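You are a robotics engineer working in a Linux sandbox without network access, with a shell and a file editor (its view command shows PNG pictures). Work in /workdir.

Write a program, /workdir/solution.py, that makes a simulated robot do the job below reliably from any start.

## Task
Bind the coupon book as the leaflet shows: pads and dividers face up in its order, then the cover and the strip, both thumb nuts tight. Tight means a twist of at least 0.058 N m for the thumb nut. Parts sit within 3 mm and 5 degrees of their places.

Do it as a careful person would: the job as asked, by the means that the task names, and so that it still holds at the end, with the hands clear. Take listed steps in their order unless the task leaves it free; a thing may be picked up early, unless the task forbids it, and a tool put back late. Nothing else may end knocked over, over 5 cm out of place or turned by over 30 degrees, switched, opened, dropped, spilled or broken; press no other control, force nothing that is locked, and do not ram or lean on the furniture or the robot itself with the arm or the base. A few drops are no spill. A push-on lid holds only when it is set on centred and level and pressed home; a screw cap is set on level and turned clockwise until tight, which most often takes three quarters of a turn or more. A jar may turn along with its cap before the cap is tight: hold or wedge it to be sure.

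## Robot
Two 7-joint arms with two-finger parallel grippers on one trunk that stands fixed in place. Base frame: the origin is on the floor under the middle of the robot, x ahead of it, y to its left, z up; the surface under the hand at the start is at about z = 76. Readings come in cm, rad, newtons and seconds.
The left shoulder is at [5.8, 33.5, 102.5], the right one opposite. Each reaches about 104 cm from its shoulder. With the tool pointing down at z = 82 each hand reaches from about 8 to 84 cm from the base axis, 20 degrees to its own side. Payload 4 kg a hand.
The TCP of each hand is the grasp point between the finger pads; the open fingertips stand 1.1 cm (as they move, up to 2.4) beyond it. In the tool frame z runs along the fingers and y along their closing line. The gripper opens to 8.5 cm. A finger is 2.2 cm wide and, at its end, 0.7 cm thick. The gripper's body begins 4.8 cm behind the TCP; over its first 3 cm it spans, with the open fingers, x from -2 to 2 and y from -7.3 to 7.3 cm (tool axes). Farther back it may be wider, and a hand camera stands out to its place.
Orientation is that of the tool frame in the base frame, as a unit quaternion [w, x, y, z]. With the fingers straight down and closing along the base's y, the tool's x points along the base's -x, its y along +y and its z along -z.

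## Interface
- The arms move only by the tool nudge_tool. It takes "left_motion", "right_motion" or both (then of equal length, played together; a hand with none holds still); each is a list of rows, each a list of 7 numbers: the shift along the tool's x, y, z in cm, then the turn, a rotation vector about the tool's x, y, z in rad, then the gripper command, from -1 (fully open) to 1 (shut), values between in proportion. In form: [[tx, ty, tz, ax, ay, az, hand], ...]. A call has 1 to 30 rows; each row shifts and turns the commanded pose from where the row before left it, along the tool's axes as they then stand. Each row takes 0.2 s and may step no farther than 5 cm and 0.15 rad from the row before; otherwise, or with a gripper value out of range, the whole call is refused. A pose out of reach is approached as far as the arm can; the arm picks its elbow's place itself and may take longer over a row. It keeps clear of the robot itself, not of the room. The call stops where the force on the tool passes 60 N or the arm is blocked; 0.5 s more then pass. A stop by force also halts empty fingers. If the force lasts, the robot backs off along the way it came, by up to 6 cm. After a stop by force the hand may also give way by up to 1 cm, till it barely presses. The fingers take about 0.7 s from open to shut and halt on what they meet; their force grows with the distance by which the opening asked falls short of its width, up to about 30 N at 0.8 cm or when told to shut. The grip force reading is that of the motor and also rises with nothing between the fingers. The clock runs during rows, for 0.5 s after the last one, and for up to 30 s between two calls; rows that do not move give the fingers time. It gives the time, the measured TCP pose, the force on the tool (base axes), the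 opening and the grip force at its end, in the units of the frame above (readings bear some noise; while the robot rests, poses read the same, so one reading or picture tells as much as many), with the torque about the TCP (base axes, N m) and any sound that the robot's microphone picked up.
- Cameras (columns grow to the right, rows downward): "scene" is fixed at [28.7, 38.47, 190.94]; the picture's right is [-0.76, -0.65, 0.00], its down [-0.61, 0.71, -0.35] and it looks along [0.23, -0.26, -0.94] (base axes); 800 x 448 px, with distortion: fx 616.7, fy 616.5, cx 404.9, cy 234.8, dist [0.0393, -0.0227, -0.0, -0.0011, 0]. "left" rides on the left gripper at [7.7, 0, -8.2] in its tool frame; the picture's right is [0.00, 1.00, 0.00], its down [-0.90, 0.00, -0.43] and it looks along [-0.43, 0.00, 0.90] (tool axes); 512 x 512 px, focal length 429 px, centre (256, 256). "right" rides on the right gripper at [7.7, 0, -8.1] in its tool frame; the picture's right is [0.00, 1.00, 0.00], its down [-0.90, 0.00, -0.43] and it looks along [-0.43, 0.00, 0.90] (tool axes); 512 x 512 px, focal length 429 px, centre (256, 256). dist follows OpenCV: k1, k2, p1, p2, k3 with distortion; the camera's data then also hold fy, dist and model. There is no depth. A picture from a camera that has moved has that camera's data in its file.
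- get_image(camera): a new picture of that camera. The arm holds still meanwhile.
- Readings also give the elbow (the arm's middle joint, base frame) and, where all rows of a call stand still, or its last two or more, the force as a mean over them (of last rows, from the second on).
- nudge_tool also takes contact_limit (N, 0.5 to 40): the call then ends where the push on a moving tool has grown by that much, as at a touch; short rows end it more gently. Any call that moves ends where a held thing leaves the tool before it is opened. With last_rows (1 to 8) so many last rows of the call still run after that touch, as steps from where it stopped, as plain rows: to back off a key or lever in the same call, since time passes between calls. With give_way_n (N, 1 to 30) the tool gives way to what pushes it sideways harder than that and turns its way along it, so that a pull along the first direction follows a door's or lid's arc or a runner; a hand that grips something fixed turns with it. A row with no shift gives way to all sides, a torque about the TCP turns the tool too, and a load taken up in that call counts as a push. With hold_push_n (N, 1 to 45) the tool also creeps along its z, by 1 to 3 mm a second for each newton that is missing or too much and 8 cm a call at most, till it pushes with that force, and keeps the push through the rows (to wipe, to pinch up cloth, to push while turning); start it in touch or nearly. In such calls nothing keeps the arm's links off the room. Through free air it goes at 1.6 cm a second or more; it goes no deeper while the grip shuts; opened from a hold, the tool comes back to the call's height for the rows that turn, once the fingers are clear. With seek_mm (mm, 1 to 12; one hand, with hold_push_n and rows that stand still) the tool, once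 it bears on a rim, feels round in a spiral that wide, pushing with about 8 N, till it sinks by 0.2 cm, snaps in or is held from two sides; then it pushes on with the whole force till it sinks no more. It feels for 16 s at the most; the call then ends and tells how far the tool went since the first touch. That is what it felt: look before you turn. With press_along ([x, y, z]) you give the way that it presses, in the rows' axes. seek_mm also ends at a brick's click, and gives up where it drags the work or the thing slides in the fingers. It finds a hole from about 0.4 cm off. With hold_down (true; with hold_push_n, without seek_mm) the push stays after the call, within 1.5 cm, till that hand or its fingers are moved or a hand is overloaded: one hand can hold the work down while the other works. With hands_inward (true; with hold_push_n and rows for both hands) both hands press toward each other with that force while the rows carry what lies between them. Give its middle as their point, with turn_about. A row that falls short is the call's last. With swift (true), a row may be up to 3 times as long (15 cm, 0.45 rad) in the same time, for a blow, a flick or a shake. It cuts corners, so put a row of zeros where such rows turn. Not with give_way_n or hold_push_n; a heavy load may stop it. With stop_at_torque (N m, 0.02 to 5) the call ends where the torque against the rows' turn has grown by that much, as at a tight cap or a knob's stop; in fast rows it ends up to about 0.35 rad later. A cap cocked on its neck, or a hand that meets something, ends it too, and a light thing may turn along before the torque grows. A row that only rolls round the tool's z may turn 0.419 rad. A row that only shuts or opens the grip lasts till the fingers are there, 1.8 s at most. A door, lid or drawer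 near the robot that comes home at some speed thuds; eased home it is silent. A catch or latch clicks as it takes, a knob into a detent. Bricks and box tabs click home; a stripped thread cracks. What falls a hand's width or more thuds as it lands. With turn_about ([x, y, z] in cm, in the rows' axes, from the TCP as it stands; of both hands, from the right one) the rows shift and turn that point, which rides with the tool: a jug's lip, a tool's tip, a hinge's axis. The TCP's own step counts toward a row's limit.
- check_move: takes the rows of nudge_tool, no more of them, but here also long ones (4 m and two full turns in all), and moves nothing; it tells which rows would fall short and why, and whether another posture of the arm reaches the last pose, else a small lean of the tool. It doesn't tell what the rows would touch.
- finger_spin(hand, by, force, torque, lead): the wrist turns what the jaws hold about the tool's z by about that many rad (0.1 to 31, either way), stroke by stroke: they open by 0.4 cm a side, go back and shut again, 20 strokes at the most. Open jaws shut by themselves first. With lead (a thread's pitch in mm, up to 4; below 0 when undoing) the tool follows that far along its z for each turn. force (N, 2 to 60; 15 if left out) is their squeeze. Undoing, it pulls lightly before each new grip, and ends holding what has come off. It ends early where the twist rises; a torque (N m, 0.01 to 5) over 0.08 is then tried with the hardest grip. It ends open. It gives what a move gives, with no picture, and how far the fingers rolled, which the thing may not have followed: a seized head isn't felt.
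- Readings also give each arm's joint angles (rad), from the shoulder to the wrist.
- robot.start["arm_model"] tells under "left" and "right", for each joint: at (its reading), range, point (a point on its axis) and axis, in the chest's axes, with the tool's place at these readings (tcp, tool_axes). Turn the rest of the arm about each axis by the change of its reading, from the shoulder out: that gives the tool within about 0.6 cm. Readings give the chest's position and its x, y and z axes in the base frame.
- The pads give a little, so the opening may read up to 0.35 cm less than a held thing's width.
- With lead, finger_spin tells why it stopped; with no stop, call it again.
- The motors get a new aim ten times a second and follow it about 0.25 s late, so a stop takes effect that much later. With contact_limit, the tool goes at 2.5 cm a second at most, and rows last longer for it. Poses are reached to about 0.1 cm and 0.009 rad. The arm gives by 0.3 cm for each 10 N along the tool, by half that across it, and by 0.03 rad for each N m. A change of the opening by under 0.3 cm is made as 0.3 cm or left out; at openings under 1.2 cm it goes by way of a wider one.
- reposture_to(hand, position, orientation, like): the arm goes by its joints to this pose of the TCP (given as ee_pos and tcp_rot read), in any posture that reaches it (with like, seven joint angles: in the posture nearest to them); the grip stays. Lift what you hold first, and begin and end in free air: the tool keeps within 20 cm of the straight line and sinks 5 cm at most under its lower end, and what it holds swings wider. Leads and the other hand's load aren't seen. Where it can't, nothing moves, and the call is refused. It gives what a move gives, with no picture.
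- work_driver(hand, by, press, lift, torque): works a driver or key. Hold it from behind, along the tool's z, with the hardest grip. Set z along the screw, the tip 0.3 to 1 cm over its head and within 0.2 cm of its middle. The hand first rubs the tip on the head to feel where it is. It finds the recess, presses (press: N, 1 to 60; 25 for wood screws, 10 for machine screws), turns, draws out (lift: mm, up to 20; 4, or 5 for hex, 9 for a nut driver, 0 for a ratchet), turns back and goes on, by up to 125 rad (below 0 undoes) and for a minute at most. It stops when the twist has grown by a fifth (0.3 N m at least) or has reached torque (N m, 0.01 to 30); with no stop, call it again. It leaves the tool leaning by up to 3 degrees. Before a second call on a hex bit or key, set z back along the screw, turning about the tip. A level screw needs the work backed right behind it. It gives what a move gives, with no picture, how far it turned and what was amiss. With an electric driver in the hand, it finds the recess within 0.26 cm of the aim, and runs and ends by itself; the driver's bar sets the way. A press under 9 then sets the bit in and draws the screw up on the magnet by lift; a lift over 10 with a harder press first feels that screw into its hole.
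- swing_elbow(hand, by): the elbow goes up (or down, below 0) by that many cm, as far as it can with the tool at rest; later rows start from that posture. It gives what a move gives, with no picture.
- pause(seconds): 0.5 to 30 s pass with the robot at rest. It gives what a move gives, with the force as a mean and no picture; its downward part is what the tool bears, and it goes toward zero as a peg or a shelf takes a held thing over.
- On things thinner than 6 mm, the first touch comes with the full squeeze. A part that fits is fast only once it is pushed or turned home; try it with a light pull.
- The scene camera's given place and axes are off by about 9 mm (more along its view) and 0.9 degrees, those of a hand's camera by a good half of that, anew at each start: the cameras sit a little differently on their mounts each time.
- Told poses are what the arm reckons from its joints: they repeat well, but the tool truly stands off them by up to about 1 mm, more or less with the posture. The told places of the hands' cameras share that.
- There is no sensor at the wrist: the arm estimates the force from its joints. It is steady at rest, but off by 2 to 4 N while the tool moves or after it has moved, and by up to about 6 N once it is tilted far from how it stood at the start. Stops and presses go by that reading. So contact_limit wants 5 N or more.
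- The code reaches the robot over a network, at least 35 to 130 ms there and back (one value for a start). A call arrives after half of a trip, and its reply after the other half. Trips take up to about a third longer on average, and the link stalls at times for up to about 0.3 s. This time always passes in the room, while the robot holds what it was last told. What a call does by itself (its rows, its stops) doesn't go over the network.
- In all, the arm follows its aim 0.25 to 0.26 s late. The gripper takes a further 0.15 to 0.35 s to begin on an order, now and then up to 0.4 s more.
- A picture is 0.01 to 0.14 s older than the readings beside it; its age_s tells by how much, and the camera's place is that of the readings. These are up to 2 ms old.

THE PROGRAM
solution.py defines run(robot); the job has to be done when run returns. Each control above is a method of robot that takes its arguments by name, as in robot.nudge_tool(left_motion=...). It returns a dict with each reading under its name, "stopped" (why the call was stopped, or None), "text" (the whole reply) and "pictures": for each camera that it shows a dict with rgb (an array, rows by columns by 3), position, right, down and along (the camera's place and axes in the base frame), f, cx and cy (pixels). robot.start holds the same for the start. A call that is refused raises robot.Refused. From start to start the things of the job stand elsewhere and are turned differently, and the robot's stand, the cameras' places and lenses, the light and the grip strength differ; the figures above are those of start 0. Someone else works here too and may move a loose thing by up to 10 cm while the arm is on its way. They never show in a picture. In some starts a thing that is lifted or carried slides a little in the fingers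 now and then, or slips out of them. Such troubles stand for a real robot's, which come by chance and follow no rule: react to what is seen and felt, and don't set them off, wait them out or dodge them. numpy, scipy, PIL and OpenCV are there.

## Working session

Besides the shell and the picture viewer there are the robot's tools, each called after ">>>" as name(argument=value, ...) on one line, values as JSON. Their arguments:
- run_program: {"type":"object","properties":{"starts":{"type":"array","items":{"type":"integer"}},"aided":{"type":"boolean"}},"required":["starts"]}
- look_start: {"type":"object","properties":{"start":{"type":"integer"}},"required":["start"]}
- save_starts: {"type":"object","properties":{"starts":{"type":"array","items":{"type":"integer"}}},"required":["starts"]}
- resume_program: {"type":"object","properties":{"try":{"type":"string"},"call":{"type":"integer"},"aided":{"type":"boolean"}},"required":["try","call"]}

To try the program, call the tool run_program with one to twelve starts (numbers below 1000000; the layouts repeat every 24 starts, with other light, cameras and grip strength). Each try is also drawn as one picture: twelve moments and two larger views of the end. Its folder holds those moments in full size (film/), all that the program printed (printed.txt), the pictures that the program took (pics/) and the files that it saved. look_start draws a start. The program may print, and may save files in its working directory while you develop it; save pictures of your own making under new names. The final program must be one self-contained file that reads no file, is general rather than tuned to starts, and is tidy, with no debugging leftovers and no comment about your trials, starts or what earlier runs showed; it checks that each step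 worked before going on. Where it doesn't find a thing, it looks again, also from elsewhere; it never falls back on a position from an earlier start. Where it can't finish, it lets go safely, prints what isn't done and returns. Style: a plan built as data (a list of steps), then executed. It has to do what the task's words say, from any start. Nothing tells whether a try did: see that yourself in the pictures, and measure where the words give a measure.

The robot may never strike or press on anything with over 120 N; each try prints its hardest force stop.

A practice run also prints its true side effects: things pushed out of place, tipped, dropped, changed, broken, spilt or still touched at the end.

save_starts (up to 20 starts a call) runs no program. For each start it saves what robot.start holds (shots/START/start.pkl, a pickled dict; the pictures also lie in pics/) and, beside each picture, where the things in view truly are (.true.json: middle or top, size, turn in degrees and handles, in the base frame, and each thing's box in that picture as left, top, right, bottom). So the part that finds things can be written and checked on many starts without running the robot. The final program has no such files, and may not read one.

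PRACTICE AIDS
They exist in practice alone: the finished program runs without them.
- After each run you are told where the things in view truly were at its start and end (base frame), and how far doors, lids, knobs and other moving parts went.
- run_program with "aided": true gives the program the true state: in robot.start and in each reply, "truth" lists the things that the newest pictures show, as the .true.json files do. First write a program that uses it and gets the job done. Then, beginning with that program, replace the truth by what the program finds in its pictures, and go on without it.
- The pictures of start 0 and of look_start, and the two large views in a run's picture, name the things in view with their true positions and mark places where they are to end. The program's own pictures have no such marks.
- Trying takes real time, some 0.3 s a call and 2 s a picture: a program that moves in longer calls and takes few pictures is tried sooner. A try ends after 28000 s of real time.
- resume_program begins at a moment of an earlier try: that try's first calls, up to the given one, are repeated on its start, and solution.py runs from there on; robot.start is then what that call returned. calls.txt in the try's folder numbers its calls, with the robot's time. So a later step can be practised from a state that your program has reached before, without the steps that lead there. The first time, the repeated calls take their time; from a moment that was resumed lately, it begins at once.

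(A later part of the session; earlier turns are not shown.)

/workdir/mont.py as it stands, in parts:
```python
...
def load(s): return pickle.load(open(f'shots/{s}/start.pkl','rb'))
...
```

View /workdir/tmp/a.png

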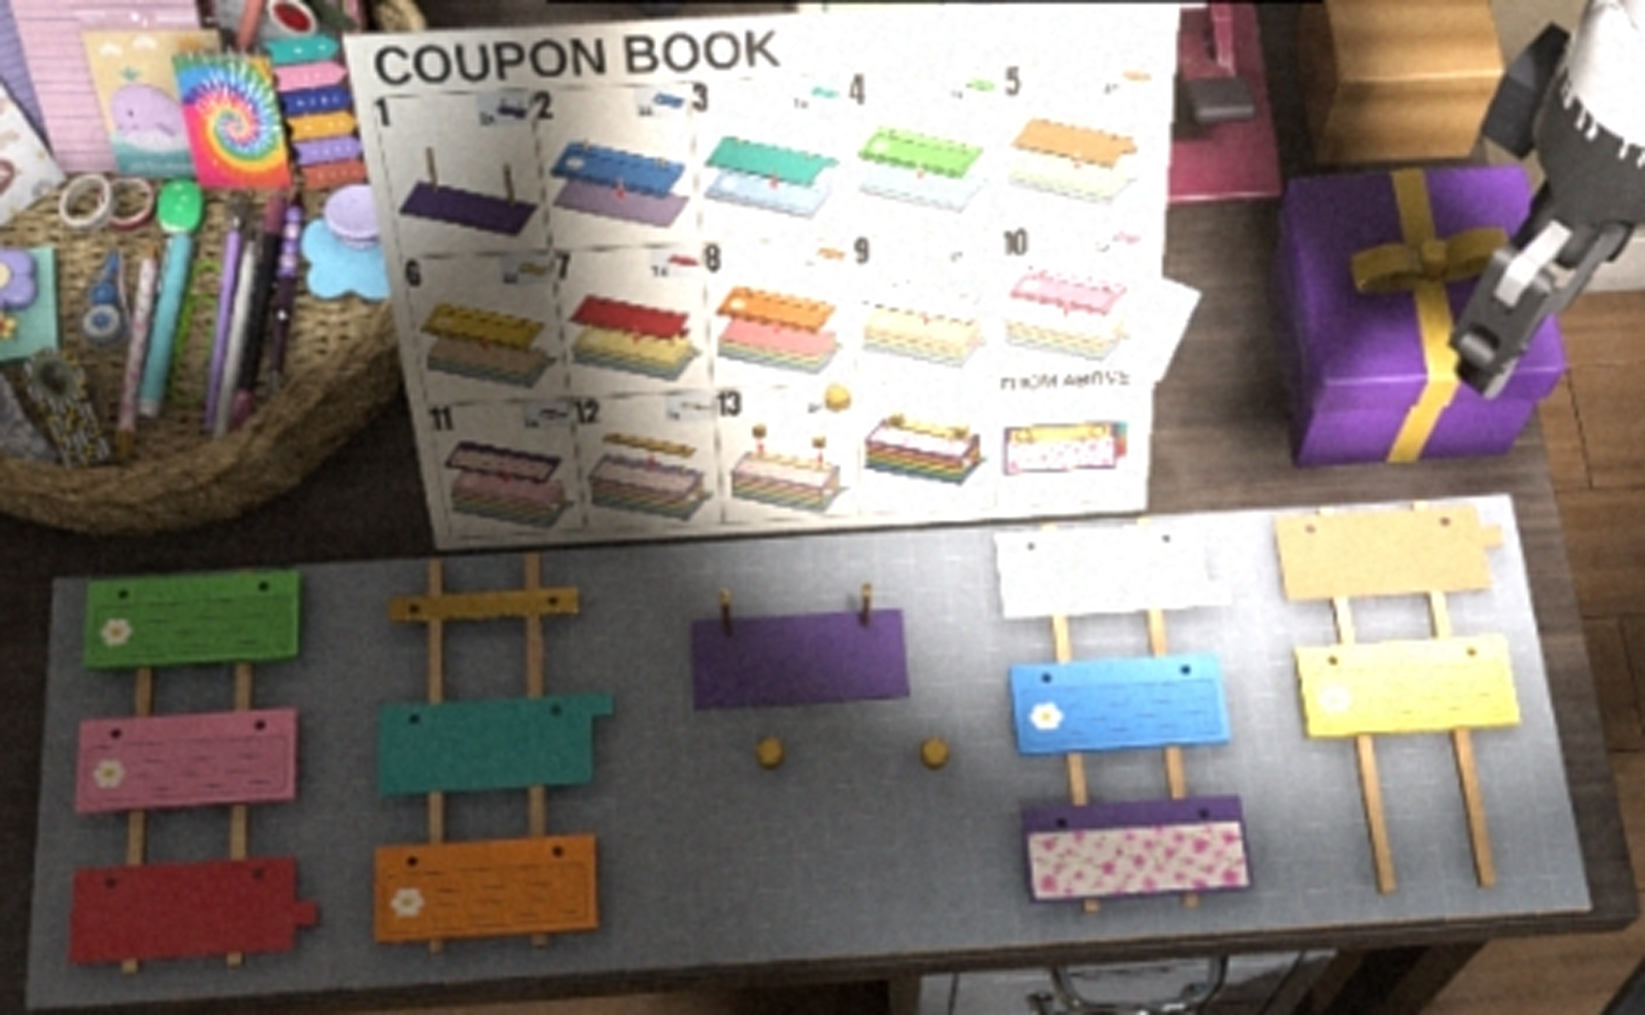

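View /workdir/tmp/m0.png

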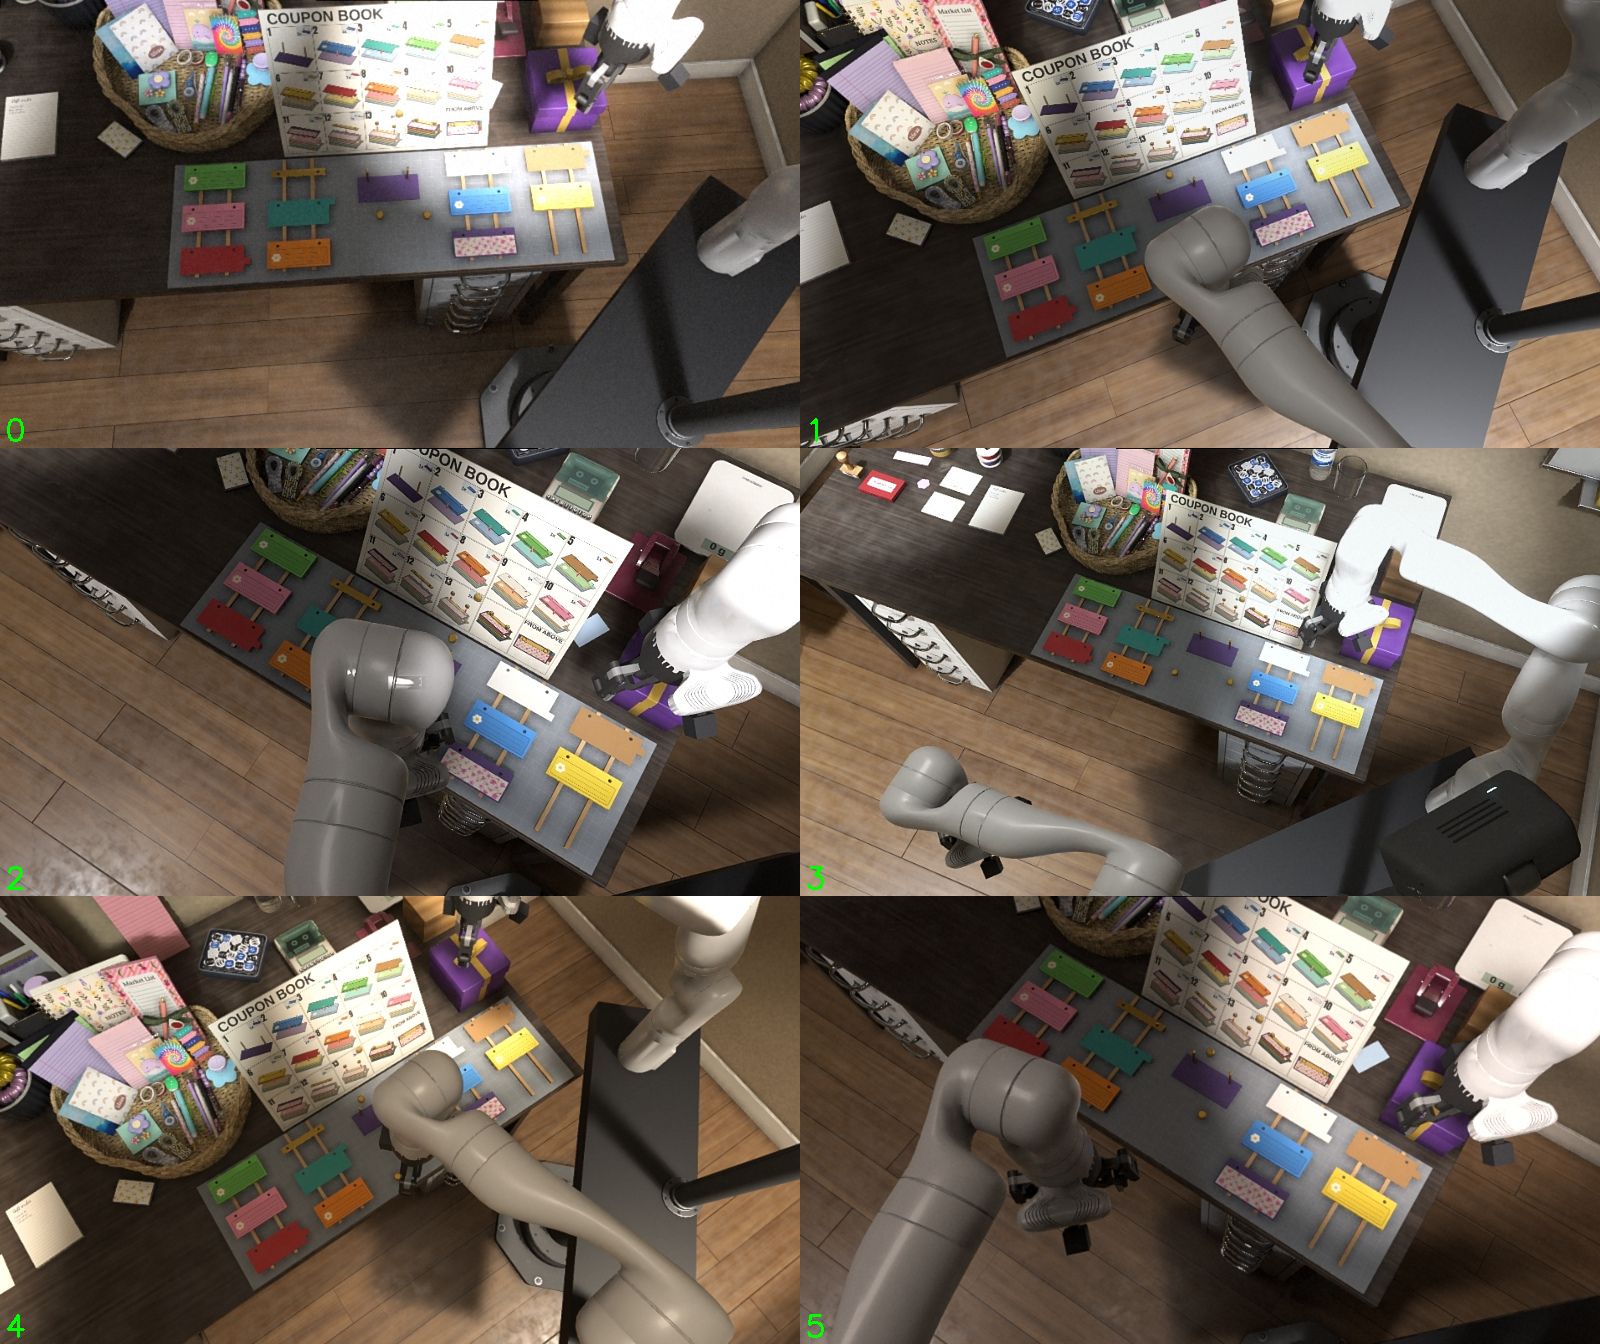

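View /workdir/tmp/m6.png

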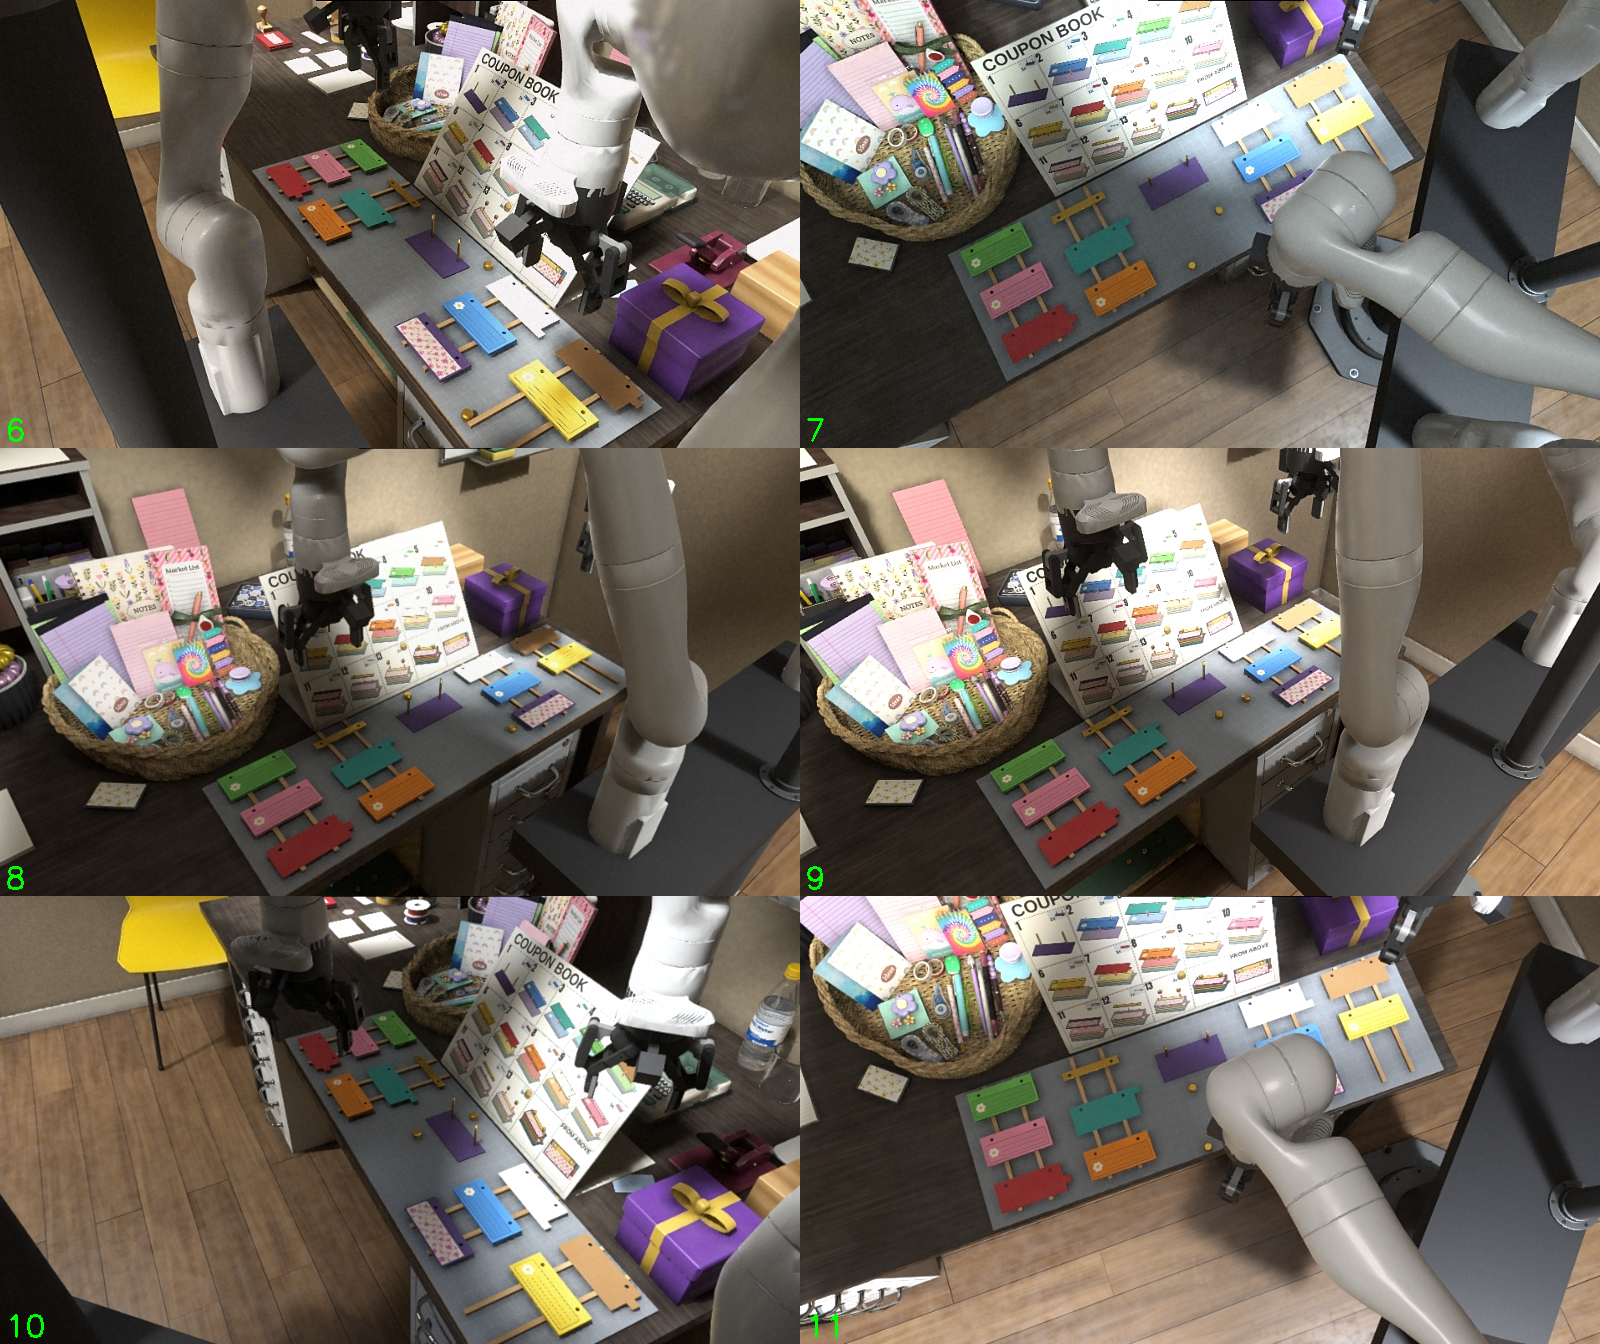

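View /workdir/tmp/m12.png

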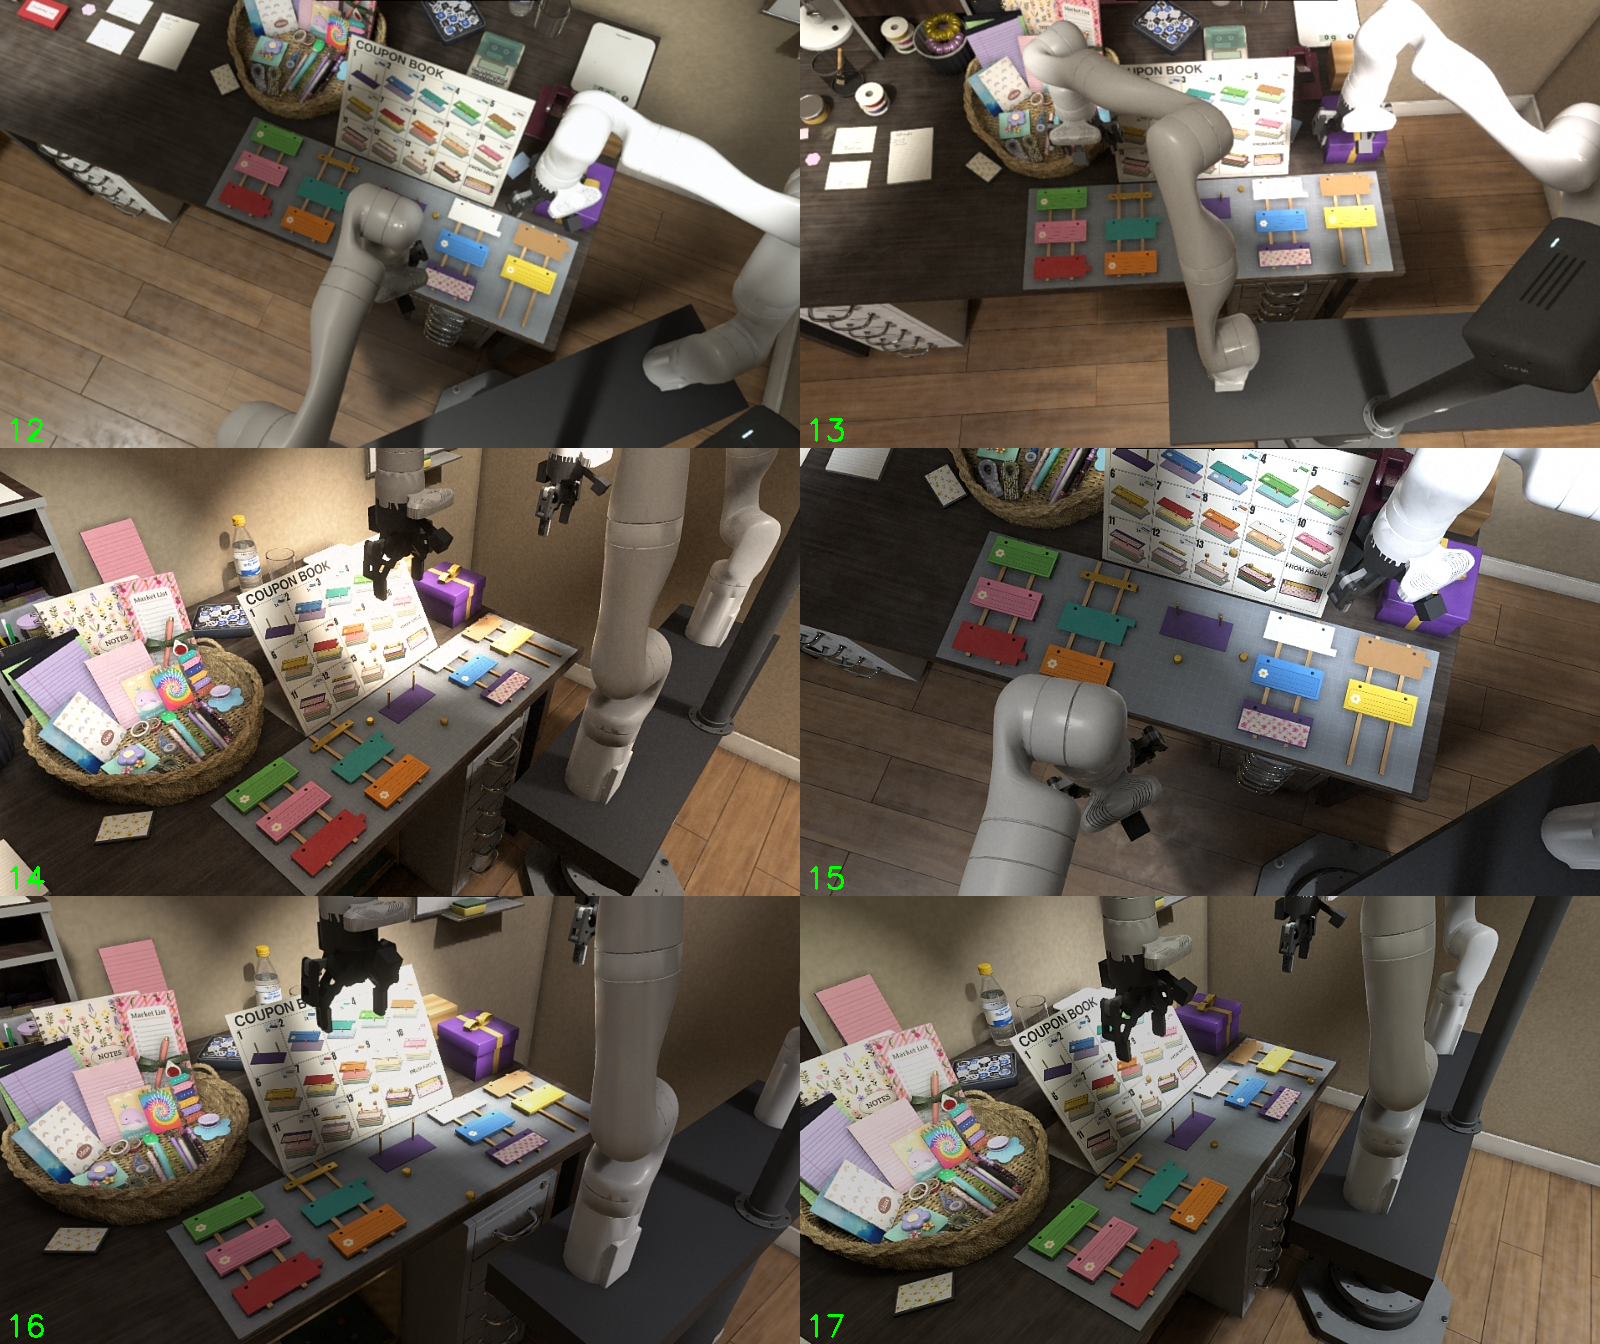

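View /workdir/tmp/m18.png

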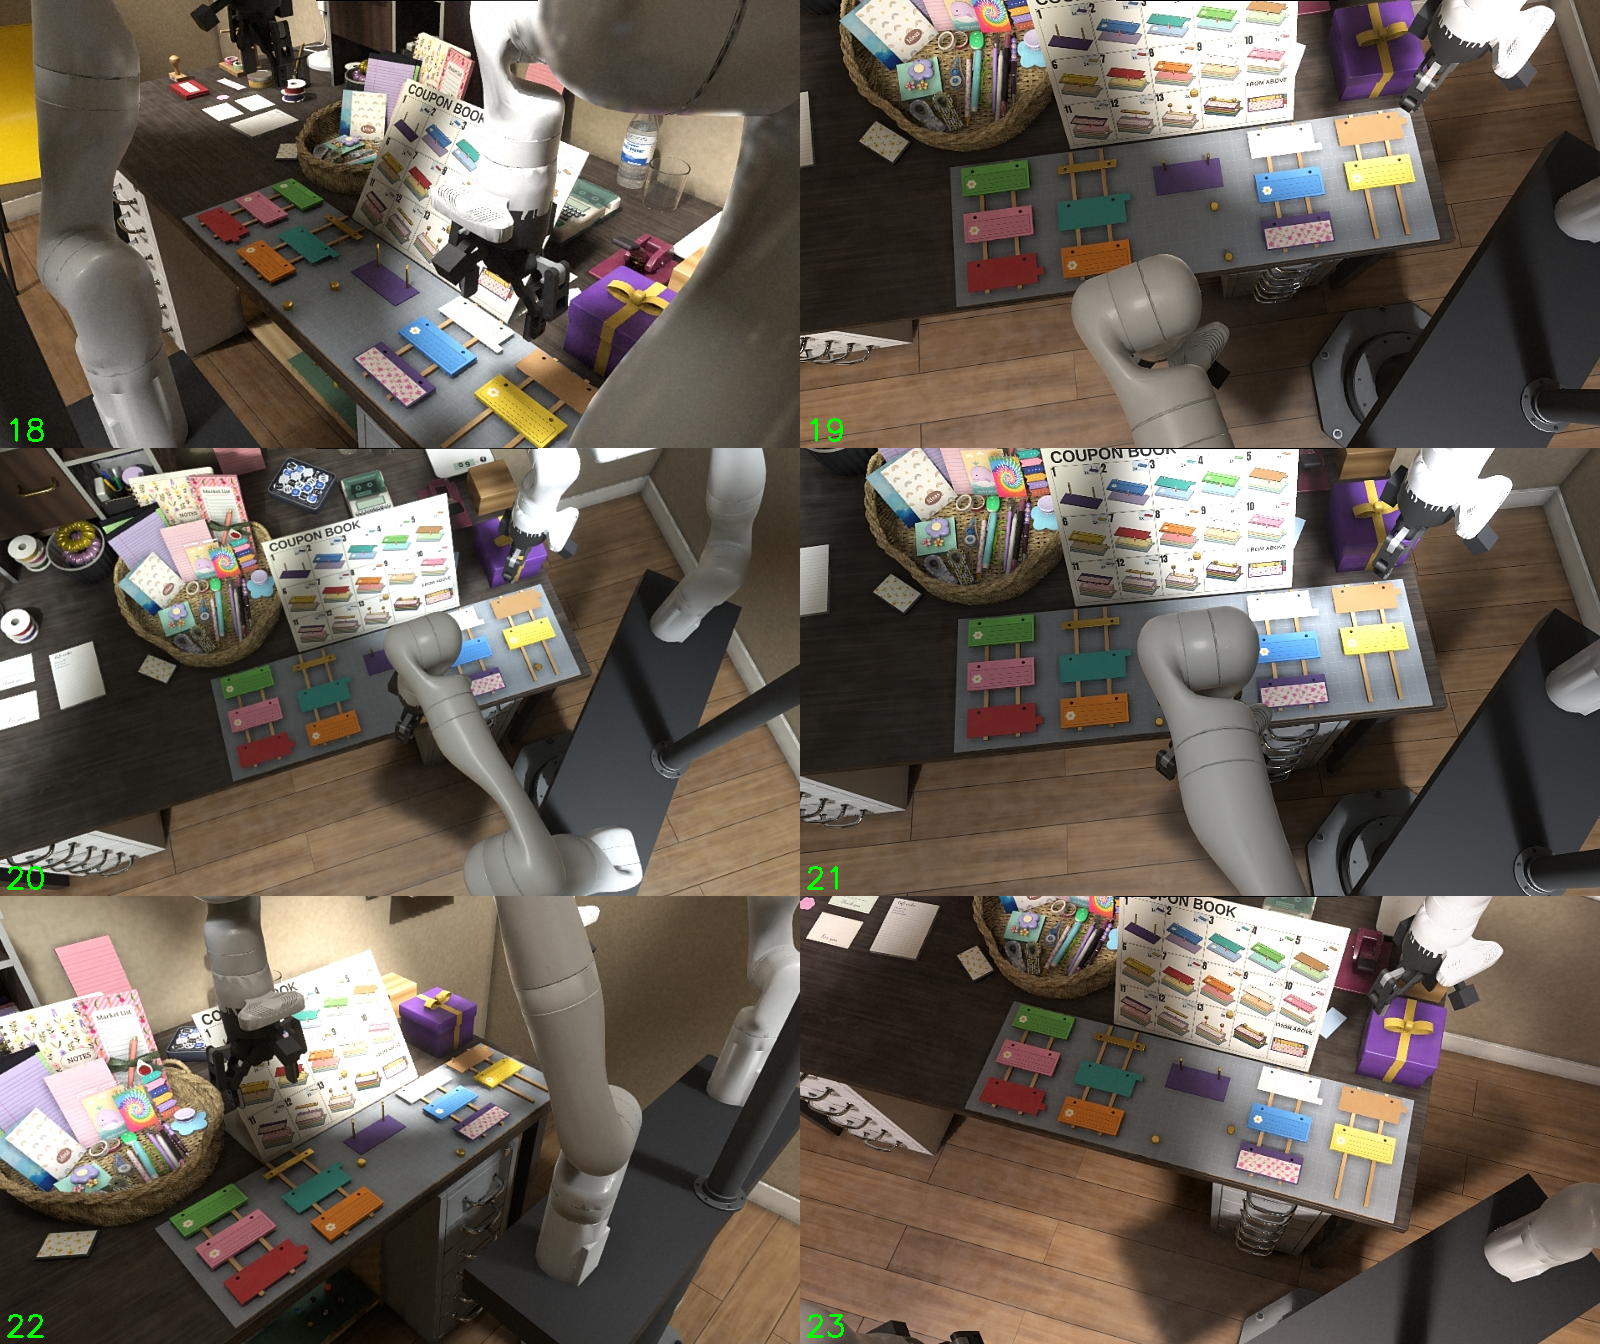

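```bash
cd /workdir; cat > tr.py <<'E'
import json, numpy as np, pickle
np.set_printoptions(precision=1,suppress=True,linewidth=200)
for s in range(28):
    th={}
    nuts=[]
    for c in ('scene','left','right'):
        for t in json.load(open(f'shots/{s}/pics/000_{c}.true.json'))['things']:
            if t['name']=='thumb nut':
                if t['centre'] not in nuts: nuts.append(t['centre'])
            else: th[t['name']]=t
    d=pickle.load(open(f'shots/{s}/start.pkl','rb'))
    b=th['binding strip']; 
    g=th['green coupon pad'] if 'green coupon pad' in th else None
    yaw=np.radians(b['yaw']); R=np.array([[np.cos(yaw),np.sin(yaw)],[-np.sin(yaw),np.cos(yaw)]])
    o=np.array(b['centre'][:2])
    loc=lambda p: R@(np.array(p[:2])-o)
    print(s,'strip',b['centre'],b['yaw'],'robot',loc([0,0]),'nuts',[ (loc(n),n[2]) for n in nuts],'L',d['left_ee_pos'],'R',d['right_ee_pos'],'chest',d['chest position'])
    if s in (0,1,2,3,8,17):
      print('    ',' '.join(f"{n.split()[0]}:{loc(t['centre'])}/{t['yaw']-b['yaw']:.0f}" for n,t in sorted(th.items())))
E
python3 tr.py
```

```text
0 strip [79.7, 10.8, 77.5] -135.0 robot [ 64.  -48.7] nuts [(array([ 25.2, -10.8]), 77.2), (array([ 16. , -10.2]), 77.2)] L [41.04, 64.93, 104.42] R [40.26, -22.16, 110.04] chest [0.01, -0.0, 102.48]
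     binding:[0. 0.]/0 blue:[41.  17.3]/62 blue:[36.  -8.7]/0 box:[55.  13.3]/0 brown:[53.1 -0.1]/0 floral:[ 36.  -17.5]/0 gift:[55.  13.3]/0 green:[-16.5   0. ]/0 orange:[ -0.  -17.4]/0 pink:[-16.5  -8.7]/0 red:[-15.9 -17.5]/0 teal:[ 0.6 -8.7]/0 white:[36.6 -0. ]/0 yellow:[52.5 -8.7]/0
1 strip [79.7, 10.8, 77.5] -135.0 robot [ 64.  -48.7] nuts [(array([  9.2, -17.7]), 77.2), (array([17.9,  1.9]), 77.2)] L [49.54, 22.28, 101.97] R [47.73, -26.05, 101.08] chest [0.01, -0.01, 102.48]
     binding:[0. 0.]/0 blue:[41.  17.3]/62 blue:[36.  -8.7]/0 box:[55.  13.3]/0 brown:[53.1 -0.1]/0 floral:[ 36.  -17.5]/0 gift:[55.  13.3]/0 green:[-16.5   0. ]/0 orange:[ -0.  -17.4]/0 pink:[-16.5  -8.8]/0 red:[-15.9 -17.5]/0 teal:[ 0.6 -8.8]/0 white:[36.6 -0. ]/0 yellow:[52.5 -8.8]/0
2 strip [79.7, 17.9, 77.5] -135.0 robot [ 69.  -43.7] nuts [(array([ 27.6, -17.6]), 77.2), (array([20.2,  2. ]), 77.2)] L [41.94, 18.99, 110.18] R [43.7, -14.28, 108.49] chest [-0.0, 0.0, 102.49]
     binding:[0. 0.]/0 blue:[41.  17.3]/62 blue:[36.  -8.7]/0 box:[55.  13.3]/0 brown:[53.1 -0.1]/0 floral:[ 36.1 -17.4]/0 gift:[55.  13.3]/0 green:[-16.5   0. ]/0 orange:[ -0.  -17.4]/0 pink:[-16.5  -8.7]/0 red:[-15.9 -17.5]/0 teal:[ 0.6 -8.7]/0 white:[36.6 -0. ]/0 yellow:[52.5 -8.7]/0
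3 strip [79.7, 10.8, 77.5] -135.0 robot [ 64.  -48.7] nuts [(array([ 11.6, -13.9]), 77.2), (array([ 25.5, -11.1]), 77.2)] L [32.18, 56.12, 109.52] R [43.3, -15.53, 109.68] chest [-0.0, -0.01, 102.46]
     binding:[0. 0.]/0 blue:[41.  17.3]/62 blue:[36.  -8.7]/0 box:[55.  13.3]/0 brown:[53.1 -0.1]/0 floral:[ 36.  -17.5]/0 gift:[55.  13.3]/0 green:[-16.5   0. ]/0 orange:[ -0.  -17.4]/0 pink:[-16.5  -8.8]/0 red:[-15.9 -17.5]/0 teal:[ 0.6 -8.8]/0 white:[36.6 -0. ]/0 yellow:[52.5 -8.8]/0
4 strip [79.7, 3.7, 77.5] -135.0 robot [ 59.  -53.7] nuts [(array([ 12.8, -19.2]), 77.2), (array([16. ,  0.7]), 77.2)] L [53.56, 9.05, 100.63] R [51.34, -35.96, 101.28] chest [0.01, -0.01, 102.49]
5 strip [83.2, 21.4, 77.5] -135.0 robot [ 74.  -43.7] nuts [(array([15.5,  0.9]), 77.2), (array([ 21.2, -10.6]), 77.2)] L [43.21, 32.96, 105.83] R [43.46, -15.08, 104.92] chest [0.0, -0.01, 102.5]
6 strip [48.7, 59.0, 77.5] -90.0 robot [ 59.  -48.7] nuts [(array([25.9,  1.2]), 77.2), (array([ 48.4, -20. ]), 77.2)] L [39.54, 55.18, 106.23] R [36.97, 7.13, 100.7] chest [0.01, 0.01, 102.47]
7 strip [79.7, 10.8, 77.5] -135.0 robot [ 64.  -48.7] nuts [(array([ 13.3, -20.1]), 77.2), (array([ 22.8, -13.3]), 77.2)] L [42.09, 18.66, 106.56] R [42.19, -18.38, 110.76] chest [0.0, 0.01, 102.49]
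8 strip [48.7, 59.0, 77.5] -90.0 robot [ 59.  -48.7] nuts [(array([ 27.1, -17.5]), 77.2), (array([17.1,  1.8]), 77.2)] L [43.11, 62.98, 101.71] R [37.13, 6.3, 101.99] chest [-0.01, -0.01, 102.49]
     back:[18.  -4.2]/0 binding:[0. 0.]/0 blue:[36.  -8.7]/0 box:[55.  13.3]/0 brown:[53.1 -0. ]/0 floral:[ 36.  -17.4]/0 green:[-16.5   0. ]/0 long:[-14.2  13.4]/173 orange:[ -0.  -17.4]/0 pink:[-16.5  -8.7]/0 red:[-15.9 -17.4]/0 teal:[ 0.6 -8.7]/0 white:[36.6 -0. ]/0 yellow:[52.5 -8.7]/0
9 strip [48.7, 54.0, 77.5] -90.0 robot [ 54.  -48.7] nuts [(array([ 17.6, -12.4]), 77.2), (array([ 24.8, -12.4]), 77.2)] L [40.77, 54.44, 110.73] R [45.21, 8.4, 105.4] chest [0.01, 0.01, 102.47]
10 strip [79.7, 3.8, 77.5] -135.0 robot [ 59.  -53.7] nuts [(array([15.6,  1.2]), 77.2), (array([ 15.2, -10.4]), 77.2)] L [44.95, 9.83, 106.93] R [49.48, -31.01, 104.43] chest [0.0, -0.01, 102.49]
11 strip [83.2, 14.4, 77.5] -135.0 robot [ 69.  -48.6] nuts [(array([ 15.3, -21.1]), 77.2), (array([16.4, -9.9]), 77.2)] L [49.81, 21.74, 105.2] R [43.98, -13.39, 110.75] chest [-0.01, 0.0, 102.48]
12 strip [79.7, 17.9, 77.5] -135.0 robot [ 69.  -43.7] nuts [(array([ 26.8, -18.5]), 77.2), (array([27.2, -3.4]), 77.2)] L [41.6, 19.61, 108.77] R [44.26, -12.74, 106.34] chest [-0.01, -0.01, 102.49]
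13 strip [48.7, 54.0, 77.5] -90.0 robot [ 54.  -48.7] nuts [(array([27.1,  0.5]), 77.2)] L [48.88, 59.47, 100.54] R [45.41, 7.42, 105.89] chest [0.02, 0.01, 102.49]
14 strip [48.7, 59.0, 77.5] -90.0 robot [ 59.  -48.7] nuts [(array([ 18.1, -14. ]), 77.2), (array([ 8.1, -2.6]), 77.2)] L [42.47, 46.21, 108.24] R [37.64, 0.97, 106.09] chest [-0.01, 0.0, 102.48]
15 strip [83.2, 14.4, 77.5] -135.0 robot [ 69.  -48.6] nuts [(array([27.6, -7.1]), 77.2), (array([ 16.5, -10.7]), 77.2)] L [46.89, 27.6, 101.07] R [52.23, -14.94, 102.96] chest [0.01, 0.0, 102.5]
16 strip [48.7, 59.0, 77.5] -90.0 robot [ 59.  -48.7] nuts [(array([14.4, -9.8]), 77.2), (array([ 19.1, -21.6]), 77.2)] L [39.79, 54.27, 110.67] R [37.62, 0.38, 108.84] chest [-0.0, -0.0, 102.47]
17 strip [48.7, 54.0, 77.5] -90.0 robot [ 54.  -48.7] nuts [(array([ 15.9, -11.3]), 77.2), (array([ 48.3, -20.1]), 77.2)] L [42.63, 52.0, 106.87] R [37.57, 1.41, 104.07] chest [-0.01, -0.0, 102.49]
     back:[18.  -4.2]/0 binding:[0. 0.]/0 blue:[36.  -8.7]/0 book:[18.1 13.9]/0 box:[55.  13.3]/0 brown:[53.1 -0. ]/0 floral:[ 36.  -17.4]/0 green:[-16.5   0. ]/0 orange:[ -0.  -17.4]/0 pink:[-16.5  -8.7]/0 red:[-15.9 -17.4]/0 teal:[ 0.6 -8.7]/0 white:[36.6 -0. ]/0 yellow:[52.5 -8.7]/0
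18 strip [53.7, 54.0, 77.5] -90.0 robot [ 54.  -53.7] nuts [(array([ 12.7, -20.8]), 77.2), (array([ 13.6, -11.9]), 77.2)] L [41.51, 55.26, 111.06] R [37.59, 1.27, 100.6] chest [0.01, 0.01, 102.48]
19 strip [83.2, 14.4, 77.5] -135.0 robot [ 69.  -48.6] nuts [(array([ 21.9, -10.6]), 77.2), (array([ 23.1, -20.3]), 77.2)] L [50.71, 31.02, 102.05] R [42.67, -17.15, 108.69] chest [-0.0, -0.02, 102.47]
20 strip [79.7, 17.9, 77.5] -135.0 robot [ 69.  -43.7] nuts [(array([ 20.7, -21.7]), 77.2), (array([ 51.5, -17.6]), 77.2)] L [47.41, 26.49, 108.67] R [44.24, -12.44, 106.68] chest [0.0, 0.01, 102.5]
21 strip [83.2, 14.4, 77.5] -135.0 robot [ 69.  -48.6] nuts [(array([ 26.3, -19.1]), 77.2), (array([ 11.3, -20.5]), 77.2)] L [48.93, 23.78, 102.48] R [43.53, -14.78, 107.52] chest [-0.01, 0.01, 102.47]
22 strip [53.7, 54.0, 77.5] -90.0 robot [ 54.  -53.7] nuts [(array([10.1, -9.2]), 77.2), (array([ 25.8, -20.6]), 77.2)] L [46.27, 59.36, 101.8] R [37.52, 2.8, 101.23] chest [-0.01, 0.01, 102.49]
23 strip [79.7, 10.8, 77.5] -135.0 robot [ 64.  -48.7] nuts [(array([ 13.5, -18.6]), 77.2), (array([ 27.2, -12.7]), 77.2)] L [32.15, 56.0, 105.67] R [47.48, -26.47, 108.99] chest [-0.0, 0.0, 102.48]
24 strip [79.7, 10.8, 77.5] -135.0 robot [ 64.  -48.7] nuts [(array([ 25.2, -10.8]), 77.2), (array([ 16. , -10.2]), 77.2)] L [43.68, 14.53, 106.24] R [40.21, -22.29, 110.58] chest [0.01, -0.0, 102.49]
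25 strip [79.7, 10.8, 77.5] -135.0 robot [ 64.  -48.7] nuts [(array([  9.2, -17.7]), 77.2), (array([17.9,  1.9]), 77.2)] L [32.36, 55.82, 105.34] R [49.19, -23.13, 101.66] chest [-0.0, -0.01, 102.48]
26 strip [79.7, 17.9, 77.5] -135.0 robot [ 69.  -43.7] nuts [(array([ 27.7, -17.5]), 77.2), (array([20.2,  2. ]), 77.2)] L [50.79, 27.28, 103.38] R [44.15, -12.75, 109.77] chest [-0.01, -0.0, 102.48]
27 strip [79.7, 10.8, 77.5] -135.0 robot [ 64.  -48.7] nuts [(array([ 11.6, -13.9]), 77.2), (array([ 25.5, -11.1]), 77.2)] L [48.85, 23.81, 104.44] R [48.35, -24.8, 102.24] chest [0.0, -0.03, 102.48]
```

```bash
cd /workdir; python3 - <<'E'
import json
seen={}
for s in range(28):
    for c in ('scene','left','right'):
        for t in json.load(open(f'shots/{s}/pics/000_{c}.true.json'))['things']:
            if t['name'] not in seen: seen[t['name']]=(s,c,t)
for k,v in seen.items(): print(v)
E
python3 - <<'E'
import pickle, numpy as np, cv2
def load(s): return pickle.load(open(f'/workdir/shots/{s}/start.pkl','rb'))
ims=[load(s)['pictures'][c]['rgb'][:,:,::-1] for s,c in [(1,'left'),(1,'right'),(4,'left'),(10,'left'),(8,'right'),(8,'left'),(13,'right'),(17,'right'),(7,'left')]]
cv2.imwrite('/workdir/tmp/a.png',np.vstack([np.hstack(ims[i:i+3]) for i in (0,3,6)]))
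E
```

```text
(0, 'scene', {'name': 'blue coupon pad', 'centre': [48.1, -8.5, 77.7], 'size': [12.0, 5.4, 0.6], 'yaw': -135.0, 'tilt': 0, 'foot_top_z': [77.4, 78.0], 'box': [448, 186, 512, 216]})
(0, 'scene', {'name': 'teal tab divider', 'centre': [73.1, 16.5, 77.5], 'size': [13.2, 5.4, 0.2], 'yaw': -135.0, 'tilt': 0, 'foot_top_z': [77.4, 77.6], 'box': [268, 198, 335, 227]})
(0, 'scene', {'name': 'green coupon pad', 'centre': [91.4, 22.5, 77.7], 'size': [12.0, 5.4, 0.6], 'yaw': -135.0, 'tilt': 0, 'foot_top_z': [77.4, 78.0], 'box': [183, 163, 246, 192]})
(0, 'scene', {'name': 'brown tab divider', 'centre': [42.1, -26.7, 77.5], 'size': [13.2, 5.4, 0.2], 'yaw': -135.0, 'tilt': 0, 'foot_top_z': [77.4, 77.6], 'box': [524, 144, 590, 171]})
(0, 'scene', {'name': 'yellow coupon pad', 'centre': [36.4, -20.2, 77.7], 'size': [12.0, 5.4, 0.6], 'yaw': -135.0, 'tilt': 0, 'foot_top_z': [77.4, 78.0], 'box': [530, 181, 594, 211]})
(0, 'scene', {'name': 'red tab divider', 'centre': [78.6, 34.4, 77.5], 'size': [13.2, 5.4, 0.2], 'yaw': -135.0, 'tilt': 0, 'foot_top_z': [77.4, 77.6], 'box': [179, 245, 250, 275]})
(0, 'scene', {'name': 'orange coupon pad', 'centre': [67.4, 23.1, 77.7], 'size': [12.0, 5.4, 0.6], 'yaw': -135.0, 'tilt': 0, 'foot_top_z': [77.4, 78.0], 'box': [267, 238, 331, 270]})
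(0, 'scene', {'name': 'white tab divider', 'centre': [53.8, -15.1, 77.5], 'size': [13.2, 5.4, 0.2], 'yaw': -135.0, 'tilt': 0, 'foot_top_z': [77.4, 77.6], 'box': [444, 149, 512, 176]})
(0, 'scene', {'name': 'pink coupon pad', 'centre': [85.2, 28.6, 77.7], 'size': [12.0, 5.4, 0.6], 'yaw': -135.0, 'tilt': 0, 'foot_top_z': [77.4, 78.0], 'box': [182, 202, 245, 232]})
(0, 'scene', {'name': 'floral front cover', 'centre': [41.9, -2.3, 77.5], 'size': [12.4, 5.6, 0.3], 'yaw': -135.0, 'tilt': 0, 'foot_top_z': [77.4, 77.7], 'box': [452, 227, 518, 258]})
(0, 'scene', {'name': 'binding strip', 'centre': [79.7, 10.8, 77.5], 'size': [10.8, 1.5, 0.3], 'yaw': -135.0, 'tilt': 0, 'foot_top_z': [77.4, 77.7], 'box': [271, 168, 325, 178]})
(0, 'scene', {'name': 'thumb nut', 'centre': [54.2, 0.6, 77.2], 'size': [1.6, 1.6, 1.2], 'yaw': -37.0, 'tilt': 0, 'foot_top_z': [76.6, 77.8], 'box': [422, 211, 431, 220]})
(0, 'scene', {'name': 'box lid', 'centre': [50.2, -37.5, 85.7], 'size': [13.9, 13.9, 5.2], 'yaw': -135.0, 'tilt': 0, 'foot_top_z': [83.1, 88.3], 'box': [525, 47, 608, 118]})
(0, 'scene', {'name': 'gift box', 'centre': [50.2, -37.5, 80.8], 'size': [13.1, 13.1, 9.7], 'yaw': -135.0, 'tilt': 0, 'foot_top_z': [76.0, 85.7], 'box': [521, 66, 599, 134]})
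(0, 'scene', {'name': 'blue card offcut', 'centre': [62.9, -30.4, 76.0], 'size': [7.0, 4.0, 0.1], 'yaw': -73.0, 'tilt': 0, 'foot_top_z': [76.0, 76.1], 'box': [489, 79, 503, 109]})
(4, 'scene', {'name': 'grey work board', 'centre': [60.5, -2.5, 76.7], 'size': [86.0, 26.0, 1.4], 'yaw': -135.0, 'tilt': 0, 'foot_top_z': [76.0, 77.4], 'box': [196, 99, 575, 395]})
(6, 'scene', {'name': 'back cover', 'centre': [44.5, 41.0, 79.3], 'size': [12.4, 5.6, 5.4], 'yaw': -90.0, 'tilt': 0, 'foot_top_z': [76.6, 82.0], 'box': [405, 214, 470, 279]})
(8, 'scene', {'name': 'long marker cap', 'centre': [62.1, 73.2, 77.5], 'size': [1.2, 1.2, 2.9], 'yaw': 83.0, 'tilt': 90, 'foot_top_z': [76.9, 78.1], 'box': [231, 272, 238, 278]})
(13, 'scene', {'name': 'lilac crystal pen', 'centre': [65.5, 69.8, 77.4], 'size': [0.7, 0.7, 8.1], 'yaw': 85.0, 'tilt': 89, 'foot_top_z': [76.9, 77.8]})
(13, 'scene', {'name': 'white pencil', 'centre': [67.5, 68.7, 77.4], 'size': [0.9, 0.9, 15.9], 'yaw': 83.0, 'tilt': 90, 'foot_top_z': [76.9, 77.8]})
(14, 'scene', {'name': 'book leaflet', 'centre': [62.6, 40.9, 89.3], 'size': [42.0, 19.3, 26.5], 'yaw': -90.0, 'tilt': 0, 'foot_top_z': [76.0, 102.6], 'box': [236, 85, 437, 290]})
```

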